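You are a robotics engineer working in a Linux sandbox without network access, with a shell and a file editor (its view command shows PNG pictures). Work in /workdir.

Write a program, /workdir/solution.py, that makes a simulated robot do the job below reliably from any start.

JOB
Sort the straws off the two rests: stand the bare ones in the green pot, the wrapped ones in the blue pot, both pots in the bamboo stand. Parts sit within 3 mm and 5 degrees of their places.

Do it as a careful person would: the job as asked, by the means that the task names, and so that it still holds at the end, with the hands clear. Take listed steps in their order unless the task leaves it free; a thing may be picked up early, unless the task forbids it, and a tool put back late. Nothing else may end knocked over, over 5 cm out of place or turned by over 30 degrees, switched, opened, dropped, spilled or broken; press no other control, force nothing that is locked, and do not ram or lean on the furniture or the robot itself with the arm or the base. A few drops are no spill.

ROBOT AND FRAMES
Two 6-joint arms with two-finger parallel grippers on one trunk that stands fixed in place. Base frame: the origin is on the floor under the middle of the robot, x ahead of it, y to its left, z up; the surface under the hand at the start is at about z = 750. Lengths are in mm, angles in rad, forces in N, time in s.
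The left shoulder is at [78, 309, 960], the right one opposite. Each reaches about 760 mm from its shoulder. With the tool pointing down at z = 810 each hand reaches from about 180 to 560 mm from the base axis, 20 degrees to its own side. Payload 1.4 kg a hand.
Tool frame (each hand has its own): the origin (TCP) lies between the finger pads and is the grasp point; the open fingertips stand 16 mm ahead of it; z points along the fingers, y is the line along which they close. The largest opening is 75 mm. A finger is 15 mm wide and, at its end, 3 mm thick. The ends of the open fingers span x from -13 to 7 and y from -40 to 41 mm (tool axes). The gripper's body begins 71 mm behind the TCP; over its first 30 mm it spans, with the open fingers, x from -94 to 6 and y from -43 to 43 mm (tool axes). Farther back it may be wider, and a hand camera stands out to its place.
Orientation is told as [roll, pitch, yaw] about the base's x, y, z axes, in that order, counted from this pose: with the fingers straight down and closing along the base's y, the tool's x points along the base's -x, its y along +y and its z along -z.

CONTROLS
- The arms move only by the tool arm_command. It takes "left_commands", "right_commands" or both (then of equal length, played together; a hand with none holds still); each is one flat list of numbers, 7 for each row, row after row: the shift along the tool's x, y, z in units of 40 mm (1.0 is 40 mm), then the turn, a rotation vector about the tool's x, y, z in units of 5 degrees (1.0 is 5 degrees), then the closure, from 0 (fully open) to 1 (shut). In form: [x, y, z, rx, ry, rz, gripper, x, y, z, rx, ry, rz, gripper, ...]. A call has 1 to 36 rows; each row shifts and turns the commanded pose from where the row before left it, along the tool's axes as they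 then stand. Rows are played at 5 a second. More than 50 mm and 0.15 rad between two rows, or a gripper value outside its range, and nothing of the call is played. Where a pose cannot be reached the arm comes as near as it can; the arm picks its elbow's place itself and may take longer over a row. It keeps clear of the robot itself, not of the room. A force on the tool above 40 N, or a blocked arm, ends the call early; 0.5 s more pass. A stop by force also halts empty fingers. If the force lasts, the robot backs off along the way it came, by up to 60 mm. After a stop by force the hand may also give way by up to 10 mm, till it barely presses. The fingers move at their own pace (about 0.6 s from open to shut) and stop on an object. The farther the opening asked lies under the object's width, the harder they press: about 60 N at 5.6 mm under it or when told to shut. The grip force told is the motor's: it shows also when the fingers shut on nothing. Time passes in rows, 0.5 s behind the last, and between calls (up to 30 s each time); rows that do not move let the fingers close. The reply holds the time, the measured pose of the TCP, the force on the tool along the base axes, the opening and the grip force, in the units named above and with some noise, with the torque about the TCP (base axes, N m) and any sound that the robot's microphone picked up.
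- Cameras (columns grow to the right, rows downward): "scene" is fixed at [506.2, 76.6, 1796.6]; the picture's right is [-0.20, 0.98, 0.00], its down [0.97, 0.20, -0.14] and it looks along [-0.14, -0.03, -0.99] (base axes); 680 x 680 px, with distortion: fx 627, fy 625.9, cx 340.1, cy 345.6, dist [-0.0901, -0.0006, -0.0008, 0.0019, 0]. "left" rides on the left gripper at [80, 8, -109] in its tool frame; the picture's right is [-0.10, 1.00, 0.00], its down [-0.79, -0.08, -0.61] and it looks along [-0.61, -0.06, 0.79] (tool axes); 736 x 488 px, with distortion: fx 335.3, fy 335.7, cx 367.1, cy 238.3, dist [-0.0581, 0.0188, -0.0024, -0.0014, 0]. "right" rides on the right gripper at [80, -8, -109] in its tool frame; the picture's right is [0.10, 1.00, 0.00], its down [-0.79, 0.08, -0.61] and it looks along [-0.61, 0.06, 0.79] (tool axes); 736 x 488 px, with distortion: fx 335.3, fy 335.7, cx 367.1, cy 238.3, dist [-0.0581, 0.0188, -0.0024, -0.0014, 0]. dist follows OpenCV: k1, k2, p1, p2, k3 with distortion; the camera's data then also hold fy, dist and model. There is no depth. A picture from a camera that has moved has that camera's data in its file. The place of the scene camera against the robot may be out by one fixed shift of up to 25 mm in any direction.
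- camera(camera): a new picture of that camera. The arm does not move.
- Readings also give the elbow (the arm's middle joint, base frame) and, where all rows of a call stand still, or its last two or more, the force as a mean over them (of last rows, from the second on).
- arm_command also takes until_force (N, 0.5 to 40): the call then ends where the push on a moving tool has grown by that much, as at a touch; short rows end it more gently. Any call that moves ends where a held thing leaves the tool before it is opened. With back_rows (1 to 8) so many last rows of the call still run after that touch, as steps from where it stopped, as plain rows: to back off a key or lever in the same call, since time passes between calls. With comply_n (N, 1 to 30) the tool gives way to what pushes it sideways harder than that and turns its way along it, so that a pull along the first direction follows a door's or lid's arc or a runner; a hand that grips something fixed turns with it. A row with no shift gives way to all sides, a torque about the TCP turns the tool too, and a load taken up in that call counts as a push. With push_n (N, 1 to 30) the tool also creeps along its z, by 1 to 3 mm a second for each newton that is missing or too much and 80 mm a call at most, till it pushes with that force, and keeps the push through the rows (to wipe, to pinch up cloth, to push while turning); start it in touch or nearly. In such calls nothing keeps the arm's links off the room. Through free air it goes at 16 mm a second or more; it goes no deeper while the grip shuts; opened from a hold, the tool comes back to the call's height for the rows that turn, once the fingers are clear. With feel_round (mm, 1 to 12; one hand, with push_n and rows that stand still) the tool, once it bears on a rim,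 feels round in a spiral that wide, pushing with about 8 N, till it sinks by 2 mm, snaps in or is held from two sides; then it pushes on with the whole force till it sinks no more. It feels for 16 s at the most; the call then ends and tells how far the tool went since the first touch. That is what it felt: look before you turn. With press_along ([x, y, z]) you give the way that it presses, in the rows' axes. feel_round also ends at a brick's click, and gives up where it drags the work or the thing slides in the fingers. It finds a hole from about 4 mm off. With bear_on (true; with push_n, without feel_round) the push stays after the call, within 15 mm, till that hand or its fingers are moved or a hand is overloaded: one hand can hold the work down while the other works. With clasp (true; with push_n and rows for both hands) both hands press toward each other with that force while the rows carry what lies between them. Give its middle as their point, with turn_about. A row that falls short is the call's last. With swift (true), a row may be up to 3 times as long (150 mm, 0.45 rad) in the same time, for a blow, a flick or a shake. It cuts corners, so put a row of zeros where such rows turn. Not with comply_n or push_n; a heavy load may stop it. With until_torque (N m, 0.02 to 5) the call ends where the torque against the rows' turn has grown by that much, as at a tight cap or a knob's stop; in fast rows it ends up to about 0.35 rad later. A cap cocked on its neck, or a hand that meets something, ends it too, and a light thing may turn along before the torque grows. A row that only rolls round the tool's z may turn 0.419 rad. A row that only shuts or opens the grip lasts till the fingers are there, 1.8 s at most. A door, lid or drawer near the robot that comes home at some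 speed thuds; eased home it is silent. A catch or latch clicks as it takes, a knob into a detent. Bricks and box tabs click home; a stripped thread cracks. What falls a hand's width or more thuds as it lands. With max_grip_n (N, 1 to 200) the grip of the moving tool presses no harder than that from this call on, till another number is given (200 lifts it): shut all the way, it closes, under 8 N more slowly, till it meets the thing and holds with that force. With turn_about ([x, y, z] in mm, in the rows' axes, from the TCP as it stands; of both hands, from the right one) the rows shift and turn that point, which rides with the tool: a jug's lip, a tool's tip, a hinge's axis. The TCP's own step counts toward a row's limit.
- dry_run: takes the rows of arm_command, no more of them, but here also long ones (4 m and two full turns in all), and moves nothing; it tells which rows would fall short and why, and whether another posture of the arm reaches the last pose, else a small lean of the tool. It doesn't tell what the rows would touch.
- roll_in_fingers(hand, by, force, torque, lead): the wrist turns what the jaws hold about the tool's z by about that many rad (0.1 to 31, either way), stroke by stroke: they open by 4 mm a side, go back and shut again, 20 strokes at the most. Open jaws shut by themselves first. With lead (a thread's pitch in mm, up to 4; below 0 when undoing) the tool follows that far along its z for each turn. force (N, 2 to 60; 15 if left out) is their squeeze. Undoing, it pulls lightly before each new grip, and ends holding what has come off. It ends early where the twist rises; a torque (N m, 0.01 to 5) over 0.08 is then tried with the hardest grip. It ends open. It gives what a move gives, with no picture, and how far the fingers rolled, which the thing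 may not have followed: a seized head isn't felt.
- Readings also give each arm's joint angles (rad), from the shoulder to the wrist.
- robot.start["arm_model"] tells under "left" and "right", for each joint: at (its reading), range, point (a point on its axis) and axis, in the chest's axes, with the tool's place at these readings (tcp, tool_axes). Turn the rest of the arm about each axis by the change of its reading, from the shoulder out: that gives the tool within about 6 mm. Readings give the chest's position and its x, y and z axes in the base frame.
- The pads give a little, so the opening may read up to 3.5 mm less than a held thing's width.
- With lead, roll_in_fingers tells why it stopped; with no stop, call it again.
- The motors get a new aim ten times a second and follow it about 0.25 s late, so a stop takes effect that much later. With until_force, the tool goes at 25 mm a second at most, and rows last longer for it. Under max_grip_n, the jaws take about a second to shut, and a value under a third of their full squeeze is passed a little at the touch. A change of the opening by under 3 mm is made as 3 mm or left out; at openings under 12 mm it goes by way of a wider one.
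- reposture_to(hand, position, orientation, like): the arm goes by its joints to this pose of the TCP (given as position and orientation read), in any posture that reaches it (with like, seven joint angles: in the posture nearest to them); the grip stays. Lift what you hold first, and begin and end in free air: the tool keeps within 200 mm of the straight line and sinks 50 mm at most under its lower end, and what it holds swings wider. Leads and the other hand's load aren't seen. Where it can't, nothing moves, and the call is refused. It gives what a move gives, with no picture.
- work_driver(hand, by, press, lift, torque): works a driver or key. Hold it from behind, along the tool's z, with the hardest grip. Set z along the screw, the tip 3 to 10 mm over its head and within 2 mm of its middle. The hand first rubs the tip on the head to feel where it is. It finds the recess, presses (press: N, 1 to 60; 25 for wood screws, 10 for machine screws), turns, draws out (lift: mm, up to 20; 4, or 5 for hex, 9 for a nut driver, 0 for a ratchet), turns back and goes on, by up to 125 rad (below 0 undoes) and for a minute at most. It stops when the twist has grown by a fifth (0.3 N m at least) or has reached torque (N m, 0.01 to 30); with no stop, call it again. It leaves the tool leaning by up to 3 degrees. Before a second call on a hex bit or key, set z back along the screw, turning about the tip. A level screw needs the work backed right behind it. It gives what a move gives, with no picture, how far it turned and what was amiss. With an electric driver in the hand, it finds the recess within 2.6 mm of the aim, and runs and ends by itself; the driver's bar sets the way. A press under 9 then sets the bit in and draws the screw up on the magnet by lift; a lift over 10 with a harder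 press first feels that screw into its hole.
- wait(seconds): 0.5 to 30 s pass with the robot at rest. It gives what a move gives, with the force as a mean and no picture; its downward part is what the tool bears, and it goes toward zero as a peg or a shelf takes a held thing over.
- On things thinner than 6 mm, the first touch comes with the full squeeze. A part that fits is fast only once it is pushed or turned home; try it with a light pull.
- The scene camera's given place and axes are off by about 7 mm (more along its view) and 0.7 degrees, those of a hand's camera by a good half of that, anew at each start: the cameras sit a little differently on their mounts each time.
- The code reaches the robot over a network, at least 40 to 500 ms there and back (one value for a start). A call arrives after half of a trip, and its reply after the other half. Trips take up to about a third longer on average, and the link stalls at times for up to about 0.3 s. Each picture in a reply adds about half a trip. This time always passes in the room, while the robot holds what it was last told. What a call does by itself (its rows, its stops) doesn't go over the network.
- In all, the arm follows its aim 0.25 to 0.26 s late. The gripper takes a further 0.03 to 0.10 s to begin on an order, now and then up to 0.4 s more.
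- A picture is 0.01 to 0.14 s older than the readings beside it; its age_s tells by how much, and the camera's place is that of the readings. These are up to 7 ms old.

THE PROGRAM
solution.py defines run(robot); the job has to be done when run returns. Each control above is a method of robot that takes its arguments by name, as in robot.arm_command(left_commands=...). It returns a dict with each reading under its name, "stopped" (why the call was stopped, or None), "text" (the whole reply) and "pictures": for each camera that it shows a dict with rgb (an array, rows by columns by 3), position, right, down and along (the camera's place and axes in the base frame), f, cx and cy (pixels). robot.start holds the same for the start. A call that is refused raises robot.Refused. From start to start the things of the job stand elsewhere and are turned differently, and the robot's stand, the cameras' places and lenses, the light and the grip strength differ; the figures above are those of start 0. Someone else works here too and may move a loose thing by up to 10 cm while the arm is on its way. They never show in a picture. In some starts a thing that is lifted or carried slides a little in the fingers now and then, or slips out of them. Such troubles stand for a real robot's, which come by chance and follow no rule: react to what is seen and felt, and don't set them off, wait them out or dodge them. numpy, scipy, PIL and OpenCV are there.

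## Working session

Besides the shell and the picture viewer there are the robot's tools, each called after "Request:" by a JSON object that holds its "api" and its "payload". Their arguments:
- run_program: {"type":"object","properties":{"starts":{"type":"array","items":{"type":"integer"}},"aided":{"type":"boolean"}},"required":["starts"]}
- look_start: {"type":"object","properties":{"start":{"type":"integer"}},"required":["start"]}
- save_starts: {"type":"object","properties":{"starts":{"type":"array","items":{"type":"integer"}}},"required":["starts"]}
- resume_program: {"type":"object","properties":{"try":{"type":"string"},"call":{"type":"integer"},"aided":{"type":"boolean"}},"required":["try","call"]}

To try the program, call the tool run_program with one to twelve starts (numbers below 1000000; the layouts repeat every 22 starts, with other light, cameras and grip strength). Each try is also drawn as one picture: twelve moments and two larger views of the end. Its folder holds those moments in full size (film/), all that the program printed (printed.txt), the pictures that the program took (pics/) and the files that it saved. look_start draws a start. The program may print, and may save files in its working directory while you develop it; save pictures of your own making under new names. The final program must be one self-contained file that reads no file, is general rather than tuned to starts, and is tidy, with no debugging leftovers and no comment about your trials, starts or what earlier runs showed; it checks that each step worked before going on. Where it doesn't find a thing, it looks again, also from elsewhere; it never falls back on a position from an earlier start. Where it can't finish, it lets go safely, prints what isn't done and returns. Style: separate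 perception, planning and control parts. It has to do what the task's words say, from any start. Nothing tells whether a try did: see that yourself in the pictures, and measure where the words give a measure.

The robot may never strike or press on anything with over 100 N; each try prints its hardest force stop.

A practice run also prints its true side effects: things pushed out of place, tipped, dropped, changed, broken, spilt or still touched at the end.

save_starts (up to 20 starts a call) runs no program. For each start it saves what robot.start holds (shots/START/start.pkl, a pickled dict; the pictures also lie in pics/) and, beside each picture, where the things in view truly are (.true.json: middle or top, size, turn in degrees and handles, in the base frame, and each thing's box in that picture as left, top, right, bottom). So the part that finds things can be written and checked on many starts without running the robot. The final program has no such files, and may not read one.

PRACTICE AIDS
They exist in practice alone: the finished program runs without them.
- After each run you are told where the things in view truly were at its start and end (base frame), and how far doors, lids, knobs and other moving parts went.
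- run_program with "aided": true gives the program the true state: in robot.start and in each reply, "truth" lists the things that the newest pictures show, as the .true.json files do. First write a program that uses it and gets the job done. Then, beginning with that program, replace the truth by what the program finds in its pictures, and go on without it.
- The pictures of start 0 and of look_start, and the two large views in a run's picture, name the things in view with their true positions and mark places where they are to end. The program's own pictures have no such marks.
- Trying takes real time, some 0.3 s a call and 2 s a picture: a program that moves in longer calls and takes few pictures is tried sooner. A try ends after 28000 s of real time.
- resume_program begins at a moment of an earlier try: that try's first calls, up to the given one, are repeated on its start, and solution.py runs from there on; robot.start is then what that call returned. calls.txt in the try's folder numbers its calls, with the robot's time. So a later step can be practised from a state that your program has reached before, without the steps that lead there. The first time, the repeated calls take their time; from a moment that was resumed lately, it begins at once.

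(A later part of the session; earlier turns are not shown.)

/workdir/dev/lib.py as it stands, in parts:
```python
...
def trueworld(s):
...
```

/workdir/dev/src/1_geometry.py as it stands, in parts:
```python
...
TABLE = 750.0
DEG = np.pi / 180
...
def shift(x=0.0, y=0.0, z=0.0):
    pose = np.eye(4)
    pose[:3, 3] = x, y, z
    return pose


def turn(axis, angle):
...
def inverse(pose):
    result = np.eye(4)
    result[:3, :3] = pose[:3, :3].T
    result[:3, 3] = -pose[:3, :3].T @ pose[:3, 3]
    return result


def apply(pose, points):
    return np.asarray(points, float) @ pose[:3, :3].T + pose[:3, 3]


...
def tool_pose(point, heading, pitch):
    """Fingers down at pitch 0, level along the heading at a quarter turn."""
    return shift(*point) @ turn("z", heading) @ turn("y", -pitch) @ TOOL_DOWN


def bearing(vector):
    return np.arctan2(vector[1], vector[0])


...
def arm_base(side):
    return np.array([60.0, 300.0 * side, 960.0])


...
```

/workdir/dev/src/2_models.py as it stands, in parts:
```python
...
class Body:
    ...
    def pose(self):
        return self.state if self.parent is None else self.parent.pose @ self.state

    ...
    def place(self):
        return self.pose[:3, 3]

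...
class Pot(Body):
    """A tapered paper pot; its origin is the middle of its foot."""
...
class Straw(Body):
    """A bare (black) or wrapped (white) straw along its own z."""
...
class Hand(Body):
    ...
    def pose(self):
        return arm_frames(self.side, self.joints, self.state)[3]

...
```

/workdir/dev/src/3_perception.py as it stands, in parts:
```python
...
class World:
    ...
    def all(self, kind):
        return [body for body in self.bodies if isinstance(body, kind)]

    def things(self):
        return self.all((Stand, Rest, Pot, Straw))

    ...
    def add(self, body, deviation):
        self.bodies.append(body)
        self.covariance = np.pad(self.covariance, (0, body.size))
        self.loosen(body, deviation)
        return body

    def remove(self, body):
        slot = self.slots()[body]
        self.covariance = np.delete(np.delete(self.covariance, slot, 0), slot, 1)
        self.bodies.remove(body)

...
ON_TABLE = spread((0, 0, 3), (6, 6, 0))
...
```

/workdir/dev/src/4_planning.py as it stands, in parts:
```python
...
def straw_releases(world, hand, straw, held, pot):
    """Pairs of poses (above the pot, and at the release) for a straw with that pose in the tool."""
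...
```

```bash
cd /workdir && ls && ls */ | head -80; cat dev/lv.py; sed -n 1,60p dev/trk.py | head -40; cat $(ls -d */007_start3 2>/dev/null | head -1)/dev.txt | cut -c1-260
```

```text
dev
pics
runs
shots
solution.py
start0
view
dev/:
ba.py
base.py
build.py
e1.py
e2.py
ed.py
em.py
em2.py
ff.py
fz.py
geo.py
harness.py
kin0.py
lib.py
lv.py
mont.py
res1.pkl
res2.pkl
src
t1.py
t2.py
t3.py
trk.py
v.py
x1.py
z.py

pics/:

runs/:
003_start19
004_start0
005_start0
005_start14
005_start8
006_start15
007_start1
007_start2
007_start21
007_start3
007_start4
007_start9

shots/:
0
1
10
11
12
13
14
15
16
17
18
19
2
20
21
22
23
24
25
26
27
28
29
3
30
31
32
33
34
35
36
37
38
39
4
import sys,pickle,cv2,numpy as np
def loadlog(run):
    L=pickle.load(open(f'/workdir/runs/{run}/log.pkl','rb'))
    for d in L:
        for p in d['pictures'].values():
            if 'png' in p: p['rgb']=cv2.imdecode(p.pop('png'),1)
    return L
def montage(ims,path,cols=3):
    H=max(i.shape[0] for i in ims);W=max(i.shape[1] for i in ims)
    ims=[cv2.copyMakeBorder(i,0,H-i.shape[0],0,W-i.shape[1],0) for i in ims]
    while len(ims)%cols: ims.append(ims[0]*0)
    cv2.imwrite(path,np.vstack([np.hstack(ims[i:i+cols]) for i in range(0,len(ims),cols)]))
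if __name__=='__main__':
    L=loadlog(sys.argv[1]);ims=[]
    P=[(i,c,p) for i,d in enumerate(L) for c,p in d['pictures'].items()]
    print([(k,i,c) for k,(i,c,p) in enumerate(P)])
    for k in map(int,sys.argv[3:]):
        i,c,p=P[k];im=p['rgb'][:,:,::-1].copy();cv2.putText(im,f'{k}:{i} {c}',(5,25),0,0.8,(0,0,255),2);ims.append(im)
    montage(ims,'/workdir/view/a.png',int(sys.argv[2]))
import sys;sys.path.insert(0,'/workdir/dev')
from base import *
from lv import *
import cv2,json
from scipy.ndimage import map_coordinates
from scipy.optimize import least_squares
def project(c,R,t,P):
    X=(P-t)@R;z=np.maximum(X[...,2],1)
    x=X[...,0]/z;y=X[...,1]/z;k1,k2,p1,p2,k3=c['dist'];r=np.minimum(x*x+y*y,2.5);f=1+k1*r+k2*r*r
    return np.stack([c['f']*(x*f+2*p1*x*y+p2*(r+2*x*x))+c['cx'],c['fy']*(y*f+p1*(r+2*y*y)+2*p2*x*y)+c['cy']],-1)
def campose(c):
    R=np.array([c['right'],c['down'],c['along']]).T;u,s,v=np.linalg.svd(R);return u@v,np.array(c['position'],float)
SH=dict(sl=125,sw=52,sh=30,hy=62.5,hr=32,pl=92,pw=85,ph=5,rv=65,rw=4,rh=22,rb=3.3,rs=4,zs=21.5,foot=28,topr=39,rim=41,rimz=147,band0=7,band1=136)
def seg(a,b,step,bright,ch,grp):
    a,b=np.array(a,float),np.array(b,float);n=step
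    s=(np.arange(n)+.5)/n;P=a+s[:,None]*(b-a)
    return np.hstack([P,np.tile((b-a)/np.linalg.norm(b-a),(n,1)),np.tile(bright,(n,1)),np.full((n,1),ch),np.full((n,1),grp)])
def circ(c,r,ang,sign,ch,grp,bright=None):
    o=np.stack([np.cos(ang),np.sin(ang),0*ang],1);n=len(ang)
    return np.hstack([c+r*o,np.stack([-o[:,1],o[:,0],0*ang],1),o*sign if bright is None else np.tile(bright,(n,1)),np.full((n,1),ch),np.full((n,1),grp)])
def model(kind,S,eye,extra=None):
    E=[]
    if kind=='stand':
        for s in(-1,1):
            E.append(seg([-S['sl']+5,s*S['sw'],S['sh']],[S['sl']-5,s*S['sw'],S['sh']],24,[0,-s,0],0,0 if s*eye[1]<52 else 1))
            E.append(seg([s*S['sl'],-S['sw']+5,S['sh']],[s*S['sl'],S['sw']-5,S['sh']],12,[-s,0,0],0,0 if s*eye[0]<125 else 1))
            E.append(circ([s*S['hy'],0,S['sh']],S['hr'],np.arange(32)*np.pi/16,1,0,2))
    if kind=='rest':
        for s in(-1,1):
            if s*eye[1]<85:E.append(seg([-85,s*S['pw'],S['ph']],[85,s*S['pw'],S['ph']],18,[0,-s,0],0,3))
            else:E.append(seg([-85,s*S['pw'],S['ph']],[85,s*S['pw'],S['ph']],18,[0,-s,0],0,4))
            E.append(seg([s*S['pl'],-50,S['ph']],[s*S['pl'],50,S['ph']],8,[-s,0,0],0,3 if s*eye[0]<92 else 4))
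            for k in range(-2,3):
                for e in(-1,1): E.append(seg([31*k-6,s*S['rv']+e*S['rw'],S['rh']],[31*k+6,s*S['rv']+e*S['rw'],S['rh']],2,[0,-e,0],0,5))
        for k,w in enumerate(extra):
            u=31*(k-2.5);d=np.array([eye[0]-u,0,eye[2]-21.5]);d/=np.linalg.norm(d);n=np.array([d[2],0,-d[0]])
            for e in(-1,1):
                o=np.array([u,0,S['zs']+.5*w])+e*n*(S['rs'] if w else S['rb'])
                E.append(seg(o+[0,-45,0],o+[0,45,0],6,n*e*(-1 if w else 1),1 if w else 0,7 if w else 6))
    if kind in('green','blue'):
left dict_values([np.float64(1.0)])
right dict_values([np.float64(0.9875)])
12
left [ 1.2 -0.1  0.8 -2.3 -3.1 -0.6] [1.  0.9 0.9 1.  1.  1.  1.  1.  1.  1. ]
left [-0.4  0.4  0.5  0.   1.8  3.1] [1. 1. 1. 1.]
left [-0.   0.   0.1 -0.2 -0.1  0.6] [1.  1.  1.  1.  0.8 0.5 0.6 0.6 0.8 0.5]
left [-0.1 -0.3 -0.1  0.2  0.7 -0.3] [1.  1.  0.6 1.  1.  1.  1.  0.6 0.6]
right [-0.7  0.   2.  -2.8  0.2 -1. ] [1.  0.9 1.  1.  1.  1.  1.  1.  1.  1. ]
right [ 0.7  0.3 -0.2  1.  -1.1  1.2] [1.  1.  0.8 0.8 1. ]
right [-0.1  0.2 -0.3  1.9  0.4  0.7] [1.  1.  1.  1.  0.8 0.6 0.8 0.8 0.3 0. ]
right [ 0.2 -0.4  0.4 -1.  -1.2 -0.6] [0.9 0.7 1.  1.  1.  0.8 0.9 0.9 0.6 0.8 1. ]
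--- 34 left bare straw share 1.0 [0.1 0.3 0.  0.8 0.3 2.6]
miss [ 0.  -0.2 -0.1]
width 6.5 8.6
width 6.5
width 6.5 expect [ 577.9 -184.6 1024. ] [('bare st', [579.0, -181.0, 1020.0], [7.0, 7.0, 200.0])] [173] 6.584647733414278
drop 31.554258721839915
[('green p', [563.0, -171.0, 824.0], [82.0, 82.0, 148.0]), ('blue pa', [695.0, -21.0, 824.0], [82.0, 82.0, 148.0])] [([582.0, -185.0, 852.0], [7.0, 7.0, 200.0])]
--- 49 left bare straw share 1.0 [ 0.1 -0.2 -0.  -0.7 -0.8 -2.5]
miss [-0.3  0.   0. ]
width 6.0 21.5
width 6.0
width 6.0 expect [ 576.3 -181.9 1065.8] [('bare st', [578.0, -179.0, 1071.0], [7.0, 7.0, 200.0])] [173] 6.403116520376705
drop 69.31229673381654
[('green p', [563.0, -171.0, 824.0], [82.0, 82.0, 148.0]), ('blue pa', [695.0, -21.0, 824.0], [82.0, 82.0, 148.0])] [([575.0, -179.0, 851.0], [7.0, 7.0, 200.0])]
--- 63 left bare straw share 1.0 [-0.1 -0.2 -0.  -0.3  0.1  0.4]
miss [-0.4 -0.7  0.2]
width 6.5 8.5
width 6.5
width 6.5 expect [ 575.9 -183.  1065.7] [('bare st', [576.0, -179.0, 1058.0], [7.0, 7.0, 200.0])] [174] 6.1504837703325155
drop 69.16189267266532
[('green p', [563.0, -171.0, 824.0], [82.0, 82.0, 148.0]), ('blue pa', [695.0, -21.0, 824.0], [82.0, 82.0, 148.0])] [([576.0, -180.0, 851.0], [7.0, 7.0, 200.0])]
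--- 77 left bare straw share 1.0 [ 0.   0.   0.1  0.6 -0.2  0.2]
miss [-0.8 -0.3  1.1]
width 6.5 7.7
width 6.5
width 6.5 expect [ 574.5 -183.4 1065.5] [('bare st', [575.0, -179.0, 1066.0], [7.0, 7.0, 200.0])] [174] 6.373533825476706
drop 70.82705581471896
[('green p', [563.0, -171.0, 824.0], [82.0, 82.0, 148.0]), ('blue pa', [695.0, -21.0, 824.0], [82.0, 82.0, 148.0])] [([573.0, -188.0, 850.0], [7.0, 7.0, 200.0])]
--- 92 right bare straw share 1.0 [-0.3 -0.3 -0.2 -0.8  0.4  0.6]
miss [ 0.1  0.6 -0. ]
width 6.5 7.2
width 6.5
width 6.5 expect [ 562.6 -174.5 1064.7] [('bare st', [559.0, -176.0, 1059.0], [7.0, 7.0, 200.0])] [180] 0.40575786443353523
drop 68.28214749971005
[('green p', [563.0, -171.0, 824.0], [82.0, 82.0, 148.0]), ('blue pa', [695.0, -21.0, 824.0], [82.0, 82.0, 148.0])] [([573.0, -188.0, 850.0], [7.0, 7.0, 200.0])]
--- 106 right bare straw share 1.0 [ 0.   0.1 -0.1 -0.7  0.5  0.2]
miss [-0.6 -0.2 -0.9]
width 6.5 8.4
width 6.5
width 6.5 expect [ 578.8 -171.2 1064.8] [('bare st', [577.0, -173.0, 1068.0], [7.0, 7.0, 200.0])] [174] 6.271295187604217
drop 73.82349310665381
[('green p', [563.0, -171.0, 824.0], [82.0, 82.0, 148.0]), ('blue pa', [695.0, -21.0, 824.0], [82.0, 82.0, 148.0])] [([573.0, -188.0, 851.0], [7.0, 7.0, 200.0])]
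--- 120 right bare straw share 1.0 [-0.  -0.   0.   0.1 -0.  -0.2]
miss [ 0.5 -0.6 -0.6]
width 6.5 8.6
width 6.5
width 6.5 expect [ 578.9 -171.7 1064.8] [('bare st', [577.0, -174.0, 1058.0], [7.0, 7.0, 200.0])] [174] 6.178640345741441
drop 73.64449688673221
[('green p', [563.0, -171.0, 824.0], [82.0, 82.0, 148.0]), ('blue pa', [695.0, -21.0, 824.0], [82.0, 82.0, 148.0])] [([575.0, -190.0, 852.0], [7.0, 7.0, 200.0])]
--- 135 left wrapped straw share None [ 0.   0.  -0.2 -0.2 -0.2 -0.1]
miss [-0.5 -0.8 -1. ]
width 6.7 25.5
width 6.7
width 6.7 expect [ 714.5  -31.1 1037.9] [('sleeved', [715.0, -25.0, 1036.0], [8.0, 8.0, 220.0])] [174] 5.61823532990385
drop 4.938360635624463
[('green p', [563.0, -171.0, 824.0], [82.0, 82.0, 148.0]), ('blue pa', [695.0, -21.0, 824.0], [82.0, 82.0, 148.0])] [([575.0, -190.0, 852.0], [7.0, 7.0, 200.0])]
--- 151 left wrapped straw share None [ 0.1 -0.   0.1 -0.2  0.5 -0.6]
miss [-0.2 -0.  -0.8]
width 6.5 37.8
width 6.5
width 6.5 expect [ 695.1  -21.5 1095.5] [('sleeved', [694.0, -17.0, 1101.0], [8.0, 8.0, 220.0])] [179] 0.5251110067234241
drop 59.33743233869052
[('green p', [563.0, -171.0, 824.0], [82.0, 82.0, 148.0]), ('blue pa', [695.0, -21.0, 824.0], [82.0, 82.0, 148.0])] [([575.0, -190.0, 852.0], [7.0, 7.0, 200.0])]
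--- 166 right wrapped straw share None [-0.   0.2  0.2  1.5 -1.3  0.5]
miss [ 0.4 -0.7 -0.2]
width 6.7 24.1
width 6.7
width 6.7 expect [ 696.   -23.8 1094.7] [('sleeved', [695.0, -23.0, 1103.0], [8.0, 8.0, 220.0])] [179] 0.42062510081188287
drop 50.95716466838098
[('green p', [563.0, -171.0, 824.0], [82.0, 82.0, 148.0]), ('blue pa', [695.0, -21.0, 824.0], [82.0, 82.0, 148.0])] [([575.0, -190.0, 852.0], [7.0, 7.0, 200.0])]
--- 182 right wrapped straw share None [ 0.  -0.2 -0.2 -0.7  1.6 -1. ]
miss [0.5 0.5 0.5]
width 6.5 37.6
width 6.5
width 6.5 expect [ 696.1  -25.5 1093.7] [('sleeved', [695.0, -25.0, 1099.0], [8.0, 8.0, 220.0])] [179] 0.6164143607927749
drop 43.147159865251524
[('green p', [563.0, -171.0, 824.0], [82.0, 82.0, 148.0]), ('blue pa', [695.0, -21.0, 824.0], [82.0, 82.0, 148.0])] [([575.0, -190.0, 852.0], [7.0, 7.0, 200.0])]
--- 198 right wrapped straw share None [ 0.1  0.2  0.1  0.9 -0.3  1.2]
miss [-1.  -0.2 -0.6]
width 6.5 38.6
width 6.5
width 6.5 expect [ 695.5  -25.8 1093.9] [('sleeved', [696.0, -25.0, 1102.0], [8.0, 8.0, 220.0])] [180] 0.8492336530315236
drop 43.25467212345029
[('green p', [563.0, -171.0, 824.0], [82.0, 82.0, 148.0]), ('blue pa', [695.0, -21.0, 824.0], [82.0, 82.0, 148.0])] [([575.0, -190.0, 852.0], [7.0, 7.0, 200.0])]
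[{'name': 'green paper pot', 'centre': [563.0, -171.0, 824.0], 'size': [82.0, 82.0, 148.0], 'yaw': -171.0, 'tilt': 0, 'foot_top_z': [750.0, 898.0]}, {'name': 'bare straw', 'centre': [575.0, -190.0, 852.0], 'size': [7.0, 7.0, 200.0], 'yaw': -138.0, 'tilt': 165,
1.0
1.0
pot miss [-0.6  0.8  0.9] 0.5416666666666666 [('green p', [566.0, -171.0, 824.0], [82.0, 82.0, 148.0]), ('blue pa', [695.0, -21.0, 824.0], [82.0, 82.0, 148.0])]
width 65.3 [('green p', [566.0, -171.0, 824.0], [82.0, 82.0, 148.0]), ('blue pa', [695.0, -21.0, 824.0], [82.0, 82.0, 148.0])]
None [ 565.8 -172.6  749.3] [-0. -0. 57.]
width 65.3 None [ 561.7 -172.5  787.7] [ 0.6  0.2 57. ] [('green p', [563.0, -170.0, 862.0], [82.0, 82.0, 148.0]), ('blue pa', [695.0, -21.0, 824.0], [82.0, 82.0, 148.0])]
None [ 0.4 -0.2 35.9] [ 0.4 -0.  57. ]
None [-0.9 -0.4 31.2] [('green p', [447.0, -142.0, 865.0], [82.0, 82.0, 148.0]), ('blue pa', [695.0, -21.0, 824.0], [82.0, 82.0, 148.0])]
[-1.   1.2  0.4] [('green p', [447.0, -141.0, 833.0], [82.0, 82.0, 148.0]), ('blue pa', [695.0, -21.0, 824.0], [82.0, 82.0, 148.0])]
[('green p', [446.0, -141.0, 832.0], [82.0, 82.0, 148.0]), ('blue pa', [695.0, -21.0, 824.0], [82.0, 82.0, 148.0])]
1.0
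0.9375
pot miss [ 5.7 -0.9  0.8] 0.52 [('green p', [445.0, -142.0, 832.0], [82.0, 82.0, 148.0]), ('blue pa', [697.0, -22.0, 824.0], [82.0, 82.0, 148.0])]
width 65.8 [('green p', [445.0, -142.0, 832.0], [82.0, 82.0, 148.0]), ('blue pa', [697.0, -22.0, 824.0], [82.0, 82.0, 148.0])]
None [696.6 -23.5 749.9] [ 0.1  0.1 57. ]
width 65.3 None [690.8 -22.7 780.9] [ 1.2 -0.4 57. ] [('green p', [445.0, -142.0, 832.0], [82.0, 82.0, 148.0]), ('blue pa', [694.0, -21.0, 853.0], [82.0, 82.0, 148.0])]
None [ 0.  -0.5 35.6] [ 1.1 -0.5 57. ]
None [-0.3 -0.1 31.9] [('green p', [445.0, -142.0, 832.0], [82.0, 82.0, 148.0]), ('blue pa', [448.0, -16.0, 864.0], [82.0, 82.0, 148.0])]
[ 0.8  1.4 -0.1] [('green p', [445.0, -142.0, 832.0], [82.0, 82.0, 148.0]), ('blue pa', [448.0, -16.0, 833.0], [82.0, 82.0, 148.0])]
[('green p', [445.0, -142.0, 832.0], [82.0, 82.0, 148.0]), ('blue pa', [447.0, -16.0, 832.0], [82.0, 82.0, 148.0])]
[('green p', [445.0, -142.0, 832.0], [82.0, 82.0, 148.0]), ('bare st', [462.0, -159.0, 860.0], [7.0, 7.0, 200.0]), ('bare st', [456.0, -153.0, 857.0], [7.0, 7.0, 200.0]), ('bare st', [445.0, -157.0, 859.0], [7.0, 7.0, 200.0]), ('bare st', [435.0, -154.0, 856.0
```

View /workdir/start0/pics/000_scene.png

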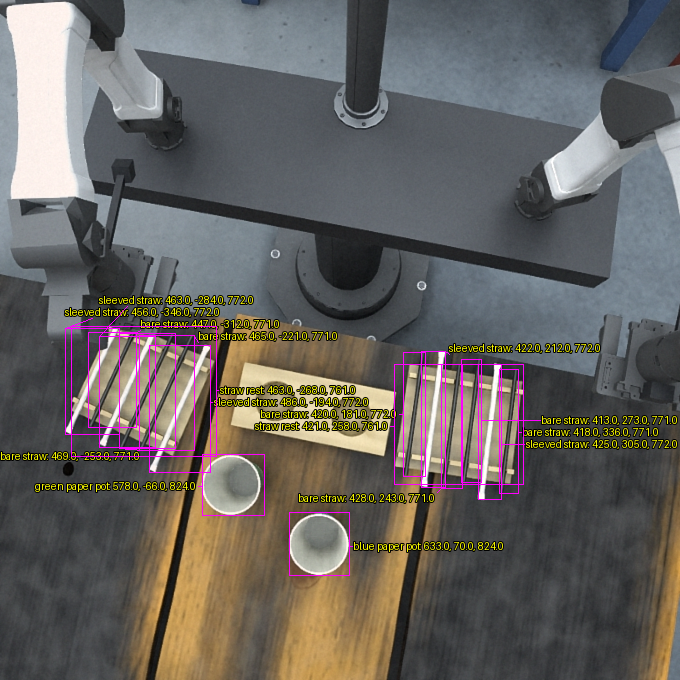

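```bash
cd /workdir/dev && cat > t4.py <<'E'
from lib import *
w=trueworld(0)
for b in w.things(): w.remove(b)
h=w.hands['left']
st=Straw(False,None)
for lean in (-10,0,10,20,30):
  for along in (83,45):
    row=[]
    for r in range(440,801,30):
        pot=Pot('p',shift(60+r*np.cos(-.5),300+r*np.sin(-.5),TABLE));pot.straws=[st];w.add(pot,ON_TABLE)
        g=tool_pose([along,0,0],0,lean*DEG)@shift(1,0,-5);held=inverse(g)@turn('y',np.pi/2)
        o=next(straw_releases(w,h,st,held,pot),None)
        if o is None: row.append('   --   ')
        else:
            S=o[2]@held;sw=bearing(o[2][:3,2])+.5
            row.append('%2d/%2d/%+2d'%(round(np.arccos(min(1,abs(S[2,2])))/DEG),S[2,3]-100*abs(S[2,2])-756,round(sw/DEG/12)))
        w.remove(pot)
    print(lean,along,' '.join(row))
print(list(range(440,801,30)))
for s in range(22):
    w=trueworld(s);o=[]
    for hn,h in w.hands.items():
        r=[x for x in w.all(Rest) if x.place[1]*h.side>0][0]
        far=max(np.linalg.norm((e-arm_base(h.side))[:2]) for t in w.all(Straw) if t.parent is r for e in apply(t.pose,[[0,0,83],[0,0,-83]]))
        o.append('%s rest(%d,%d,%d) far%d g%d b%d'%(hn[0],*r.place[:2],bearing(r.pose[:3,1])/DEG,far,*[np.linalg.norm((p.place-arm_base(h.side))[:2]) for p in sorted(w.all(Pot),key=lambda p:p.colour)]))
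    print(s,*o,'stand',w.all(Stand)[0].place[:2].round(),[p.place[:2].round().tolist() for p in sorted(w.all(Pot),key=lambda p:p.colour)])
E
time python t4.py
```

```text
-10 83  6/37/+0  6/37/+0  6/37/+0  6/37/+0  6/37/+0  6/37/+0  6/37/+0  0/37/+0  0/37/+0    --       --       --       --   
-10 45  6/75/+0  6/75/+0  6/75/+0  6/75/+0  6/75/+0  6/75/+0  6/75/+0  6/75/+0  0/75/+0    --       --       --       --   
0 83  6/30/+0  6/30/+0  6/30/+0  6/30/+0  6/30/+0  6/30/+0  6/30/+0  6/30/+0  0/30/+0  0/30/+0    --       --       --   
0 45  6/68/+0  6/68/+0  6/68/+0  6/68/+0  6/68/+0  6/68/+0  6/68/+0  6/68/+0  6/68/+0  0/68/+0    --       --       --   
10 83 12/33/+0 12/33/+0 12/33/+0 12/33/+0 12/33/+0 12/33/+0 12/33/+0 12/33/+0  6/39/+0  0/38/+0  0/38/+0    --       --   
10 45 12/70/+0 12/70/+0 12/70/+0 12/70/+0 12/70/+0 12/70/+0 12/70/+0 12/70/+0 12/70/+0  6/77/+0  0/76/+0    --       --   
20 83 24/45/+0 24/45/+0 24/45/+0 24/45/+0  6/48/+0  6/48/+0  6/48/+0  6/48/+0  6/48/+0  6/48/+0  0/55/+0    --       --   
20 45    --       --       --       --       --       --       --       --       --       --       --       --       --   
30 83    --       --       --       --       --       --       --       --       --       --       --       --       --   
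30 45    --       --       --       --       --       --       --       --       --       --       --       --       --   
[440, 470, 500, 530, 560, 590, 620, 650, 680, 710, 740, 770, 800]
0 l rest(421,258,2) far461 g634 b617 r rest(463,-268,-11) far507 g568 b682 stand [445.  20.] [[578.0, -66.0], [633.0, 70.0]]
1 l rest(417,208,1) far472 g720 b615 r rest(490,-351,14) far540 g671 b684 stand [445. -30.] [[686.0, -57.0], [633.0, 74.0]]
2 l rest(406,239,1) far451 g641 b625 r rest(476,-341,-18) far519 g550 b659 stand [395. -30.] [[569.0, -91.0], [627.0, 36.0]]
3 l rest(473,195,3) far530 g689 b711 r rest(432,-374,1) far480 g519 b693 stand [445. -80.] [[563.0, -171.0], [695.0, -21.0]]
4 l rest(423,195,0) far481 g691 b612 r rest(431,-403,0) far488 g551 b586 stand [395. -80.] [[589.0, -145.0], [579.0, -26.0]]
5 l rest(540,249,-3) far574 g697 b696 r rest(497,-342,-6) far528 g629 b742 stand [495. -30.] [[648.0, -75.0], [712.0, 56.0]]
6 l rest(477,151,-1) far547 g801 b783 r rest(509,-456,19) far588 g572 b703 stand [ 495. -130.] [[631.0, -262.0], [734.0, -99.0]]
7 l rest(412,225,0) far460 g585 b539 r rest(470,-275,3) far500 g550 b623 stand [395. -30.] [[541.0, -33.0], [553.0, 81.0]]
8 l rest(487,297,4) far521 g699 b593 r rest(482,-270,-6) far522 g654 b702 stand [445.  20.] [[665.0, -51.0], [625.0, 118.0]]
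9 l rest(464,296,1) far494 g674 b663 r rest(472,-338,-28) far522 g607 b725 stand [445. -30.] [[623.0, -72.0], [683.0, 71.0]]
10 l rest(535,195,0) far587 g694 b716 r rest(562,-325,-5) far593 g605 b745 stand [495. -80.] [[630.0, -97.0], [726.0, 36.0]]
11 l rest(516,254,0) far551 g768 b615 r rest(565,-270,-5) far602 g692 b668 stand [495. -30.] [[721.0, -92.0], [625.0, 57.0]]
12 l rest(410,190,0) far471 g685 b538 r rest(461,-357,-3) far499 g551 b512 stand [345. -80.] [[587.0, -139.0], [491.0, -22.0]]
13 l rest(523,250,0) far560 g777 b695 r rest(543,-337,-9) far578 g664 b703 stand [495. -30.] [[704.0, -136.0], [692.0, 9.0]]
14 l rest(470,297,4) far504 g707 b613 r rest(467,-296,-12) far508 g616 b662 stand [445.  20.] [[643.0, -100.0], [621.0, 52.0]]
15 l rest(483,249,0) far522 g693 b651 r rest(451,-317,-3) far481 g630 b713 stand [445. -30.] [[647.0, -70.0], [670.0, 71.0]]
16 l rest(464,258,0) far500 g645 b575 r rest(456,-224,-1) far504 g607 b645 stand [445.  20.] [[609.0, -40.0], [588.0, 72.0]]
17 l rest(523,109,1) far609 g738 b697 r rest(476,-433,21) far550 g555 b620 stand [ 445. -130.] [[606.0, -198.0], [642.0, -85.0]]
18 l rest(490,190,0) far546 g784 b651 r rest(470,-368,-5) far509 g650 b552 stand [445. -80.] [[695.0, -161.0], [575.0, -99.0]]
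19 l rest(385,180,0) far453 g637 b530 r rest(383,-391,13) far446 g481 b516 stand [345. -80.] [[516.0, -146.0], [489.0, -12.0]]
20 l rest(480,150,0) far552 g767 b690 r rest(453,-450,-8) far521 g568 b587 stand [ 445. -130.] [[623.0, -221.0], [616.0, -109.0]]
21 l rest(451,214,0) far500 g710 b674 r rest(497,-323,7) far536 g621 b704 stand [445. -30.] [[648.0, -99.0], [680.0, 35.0]]
real	0m7.258s
user	0m7.163s
sys	0m0.110s
```

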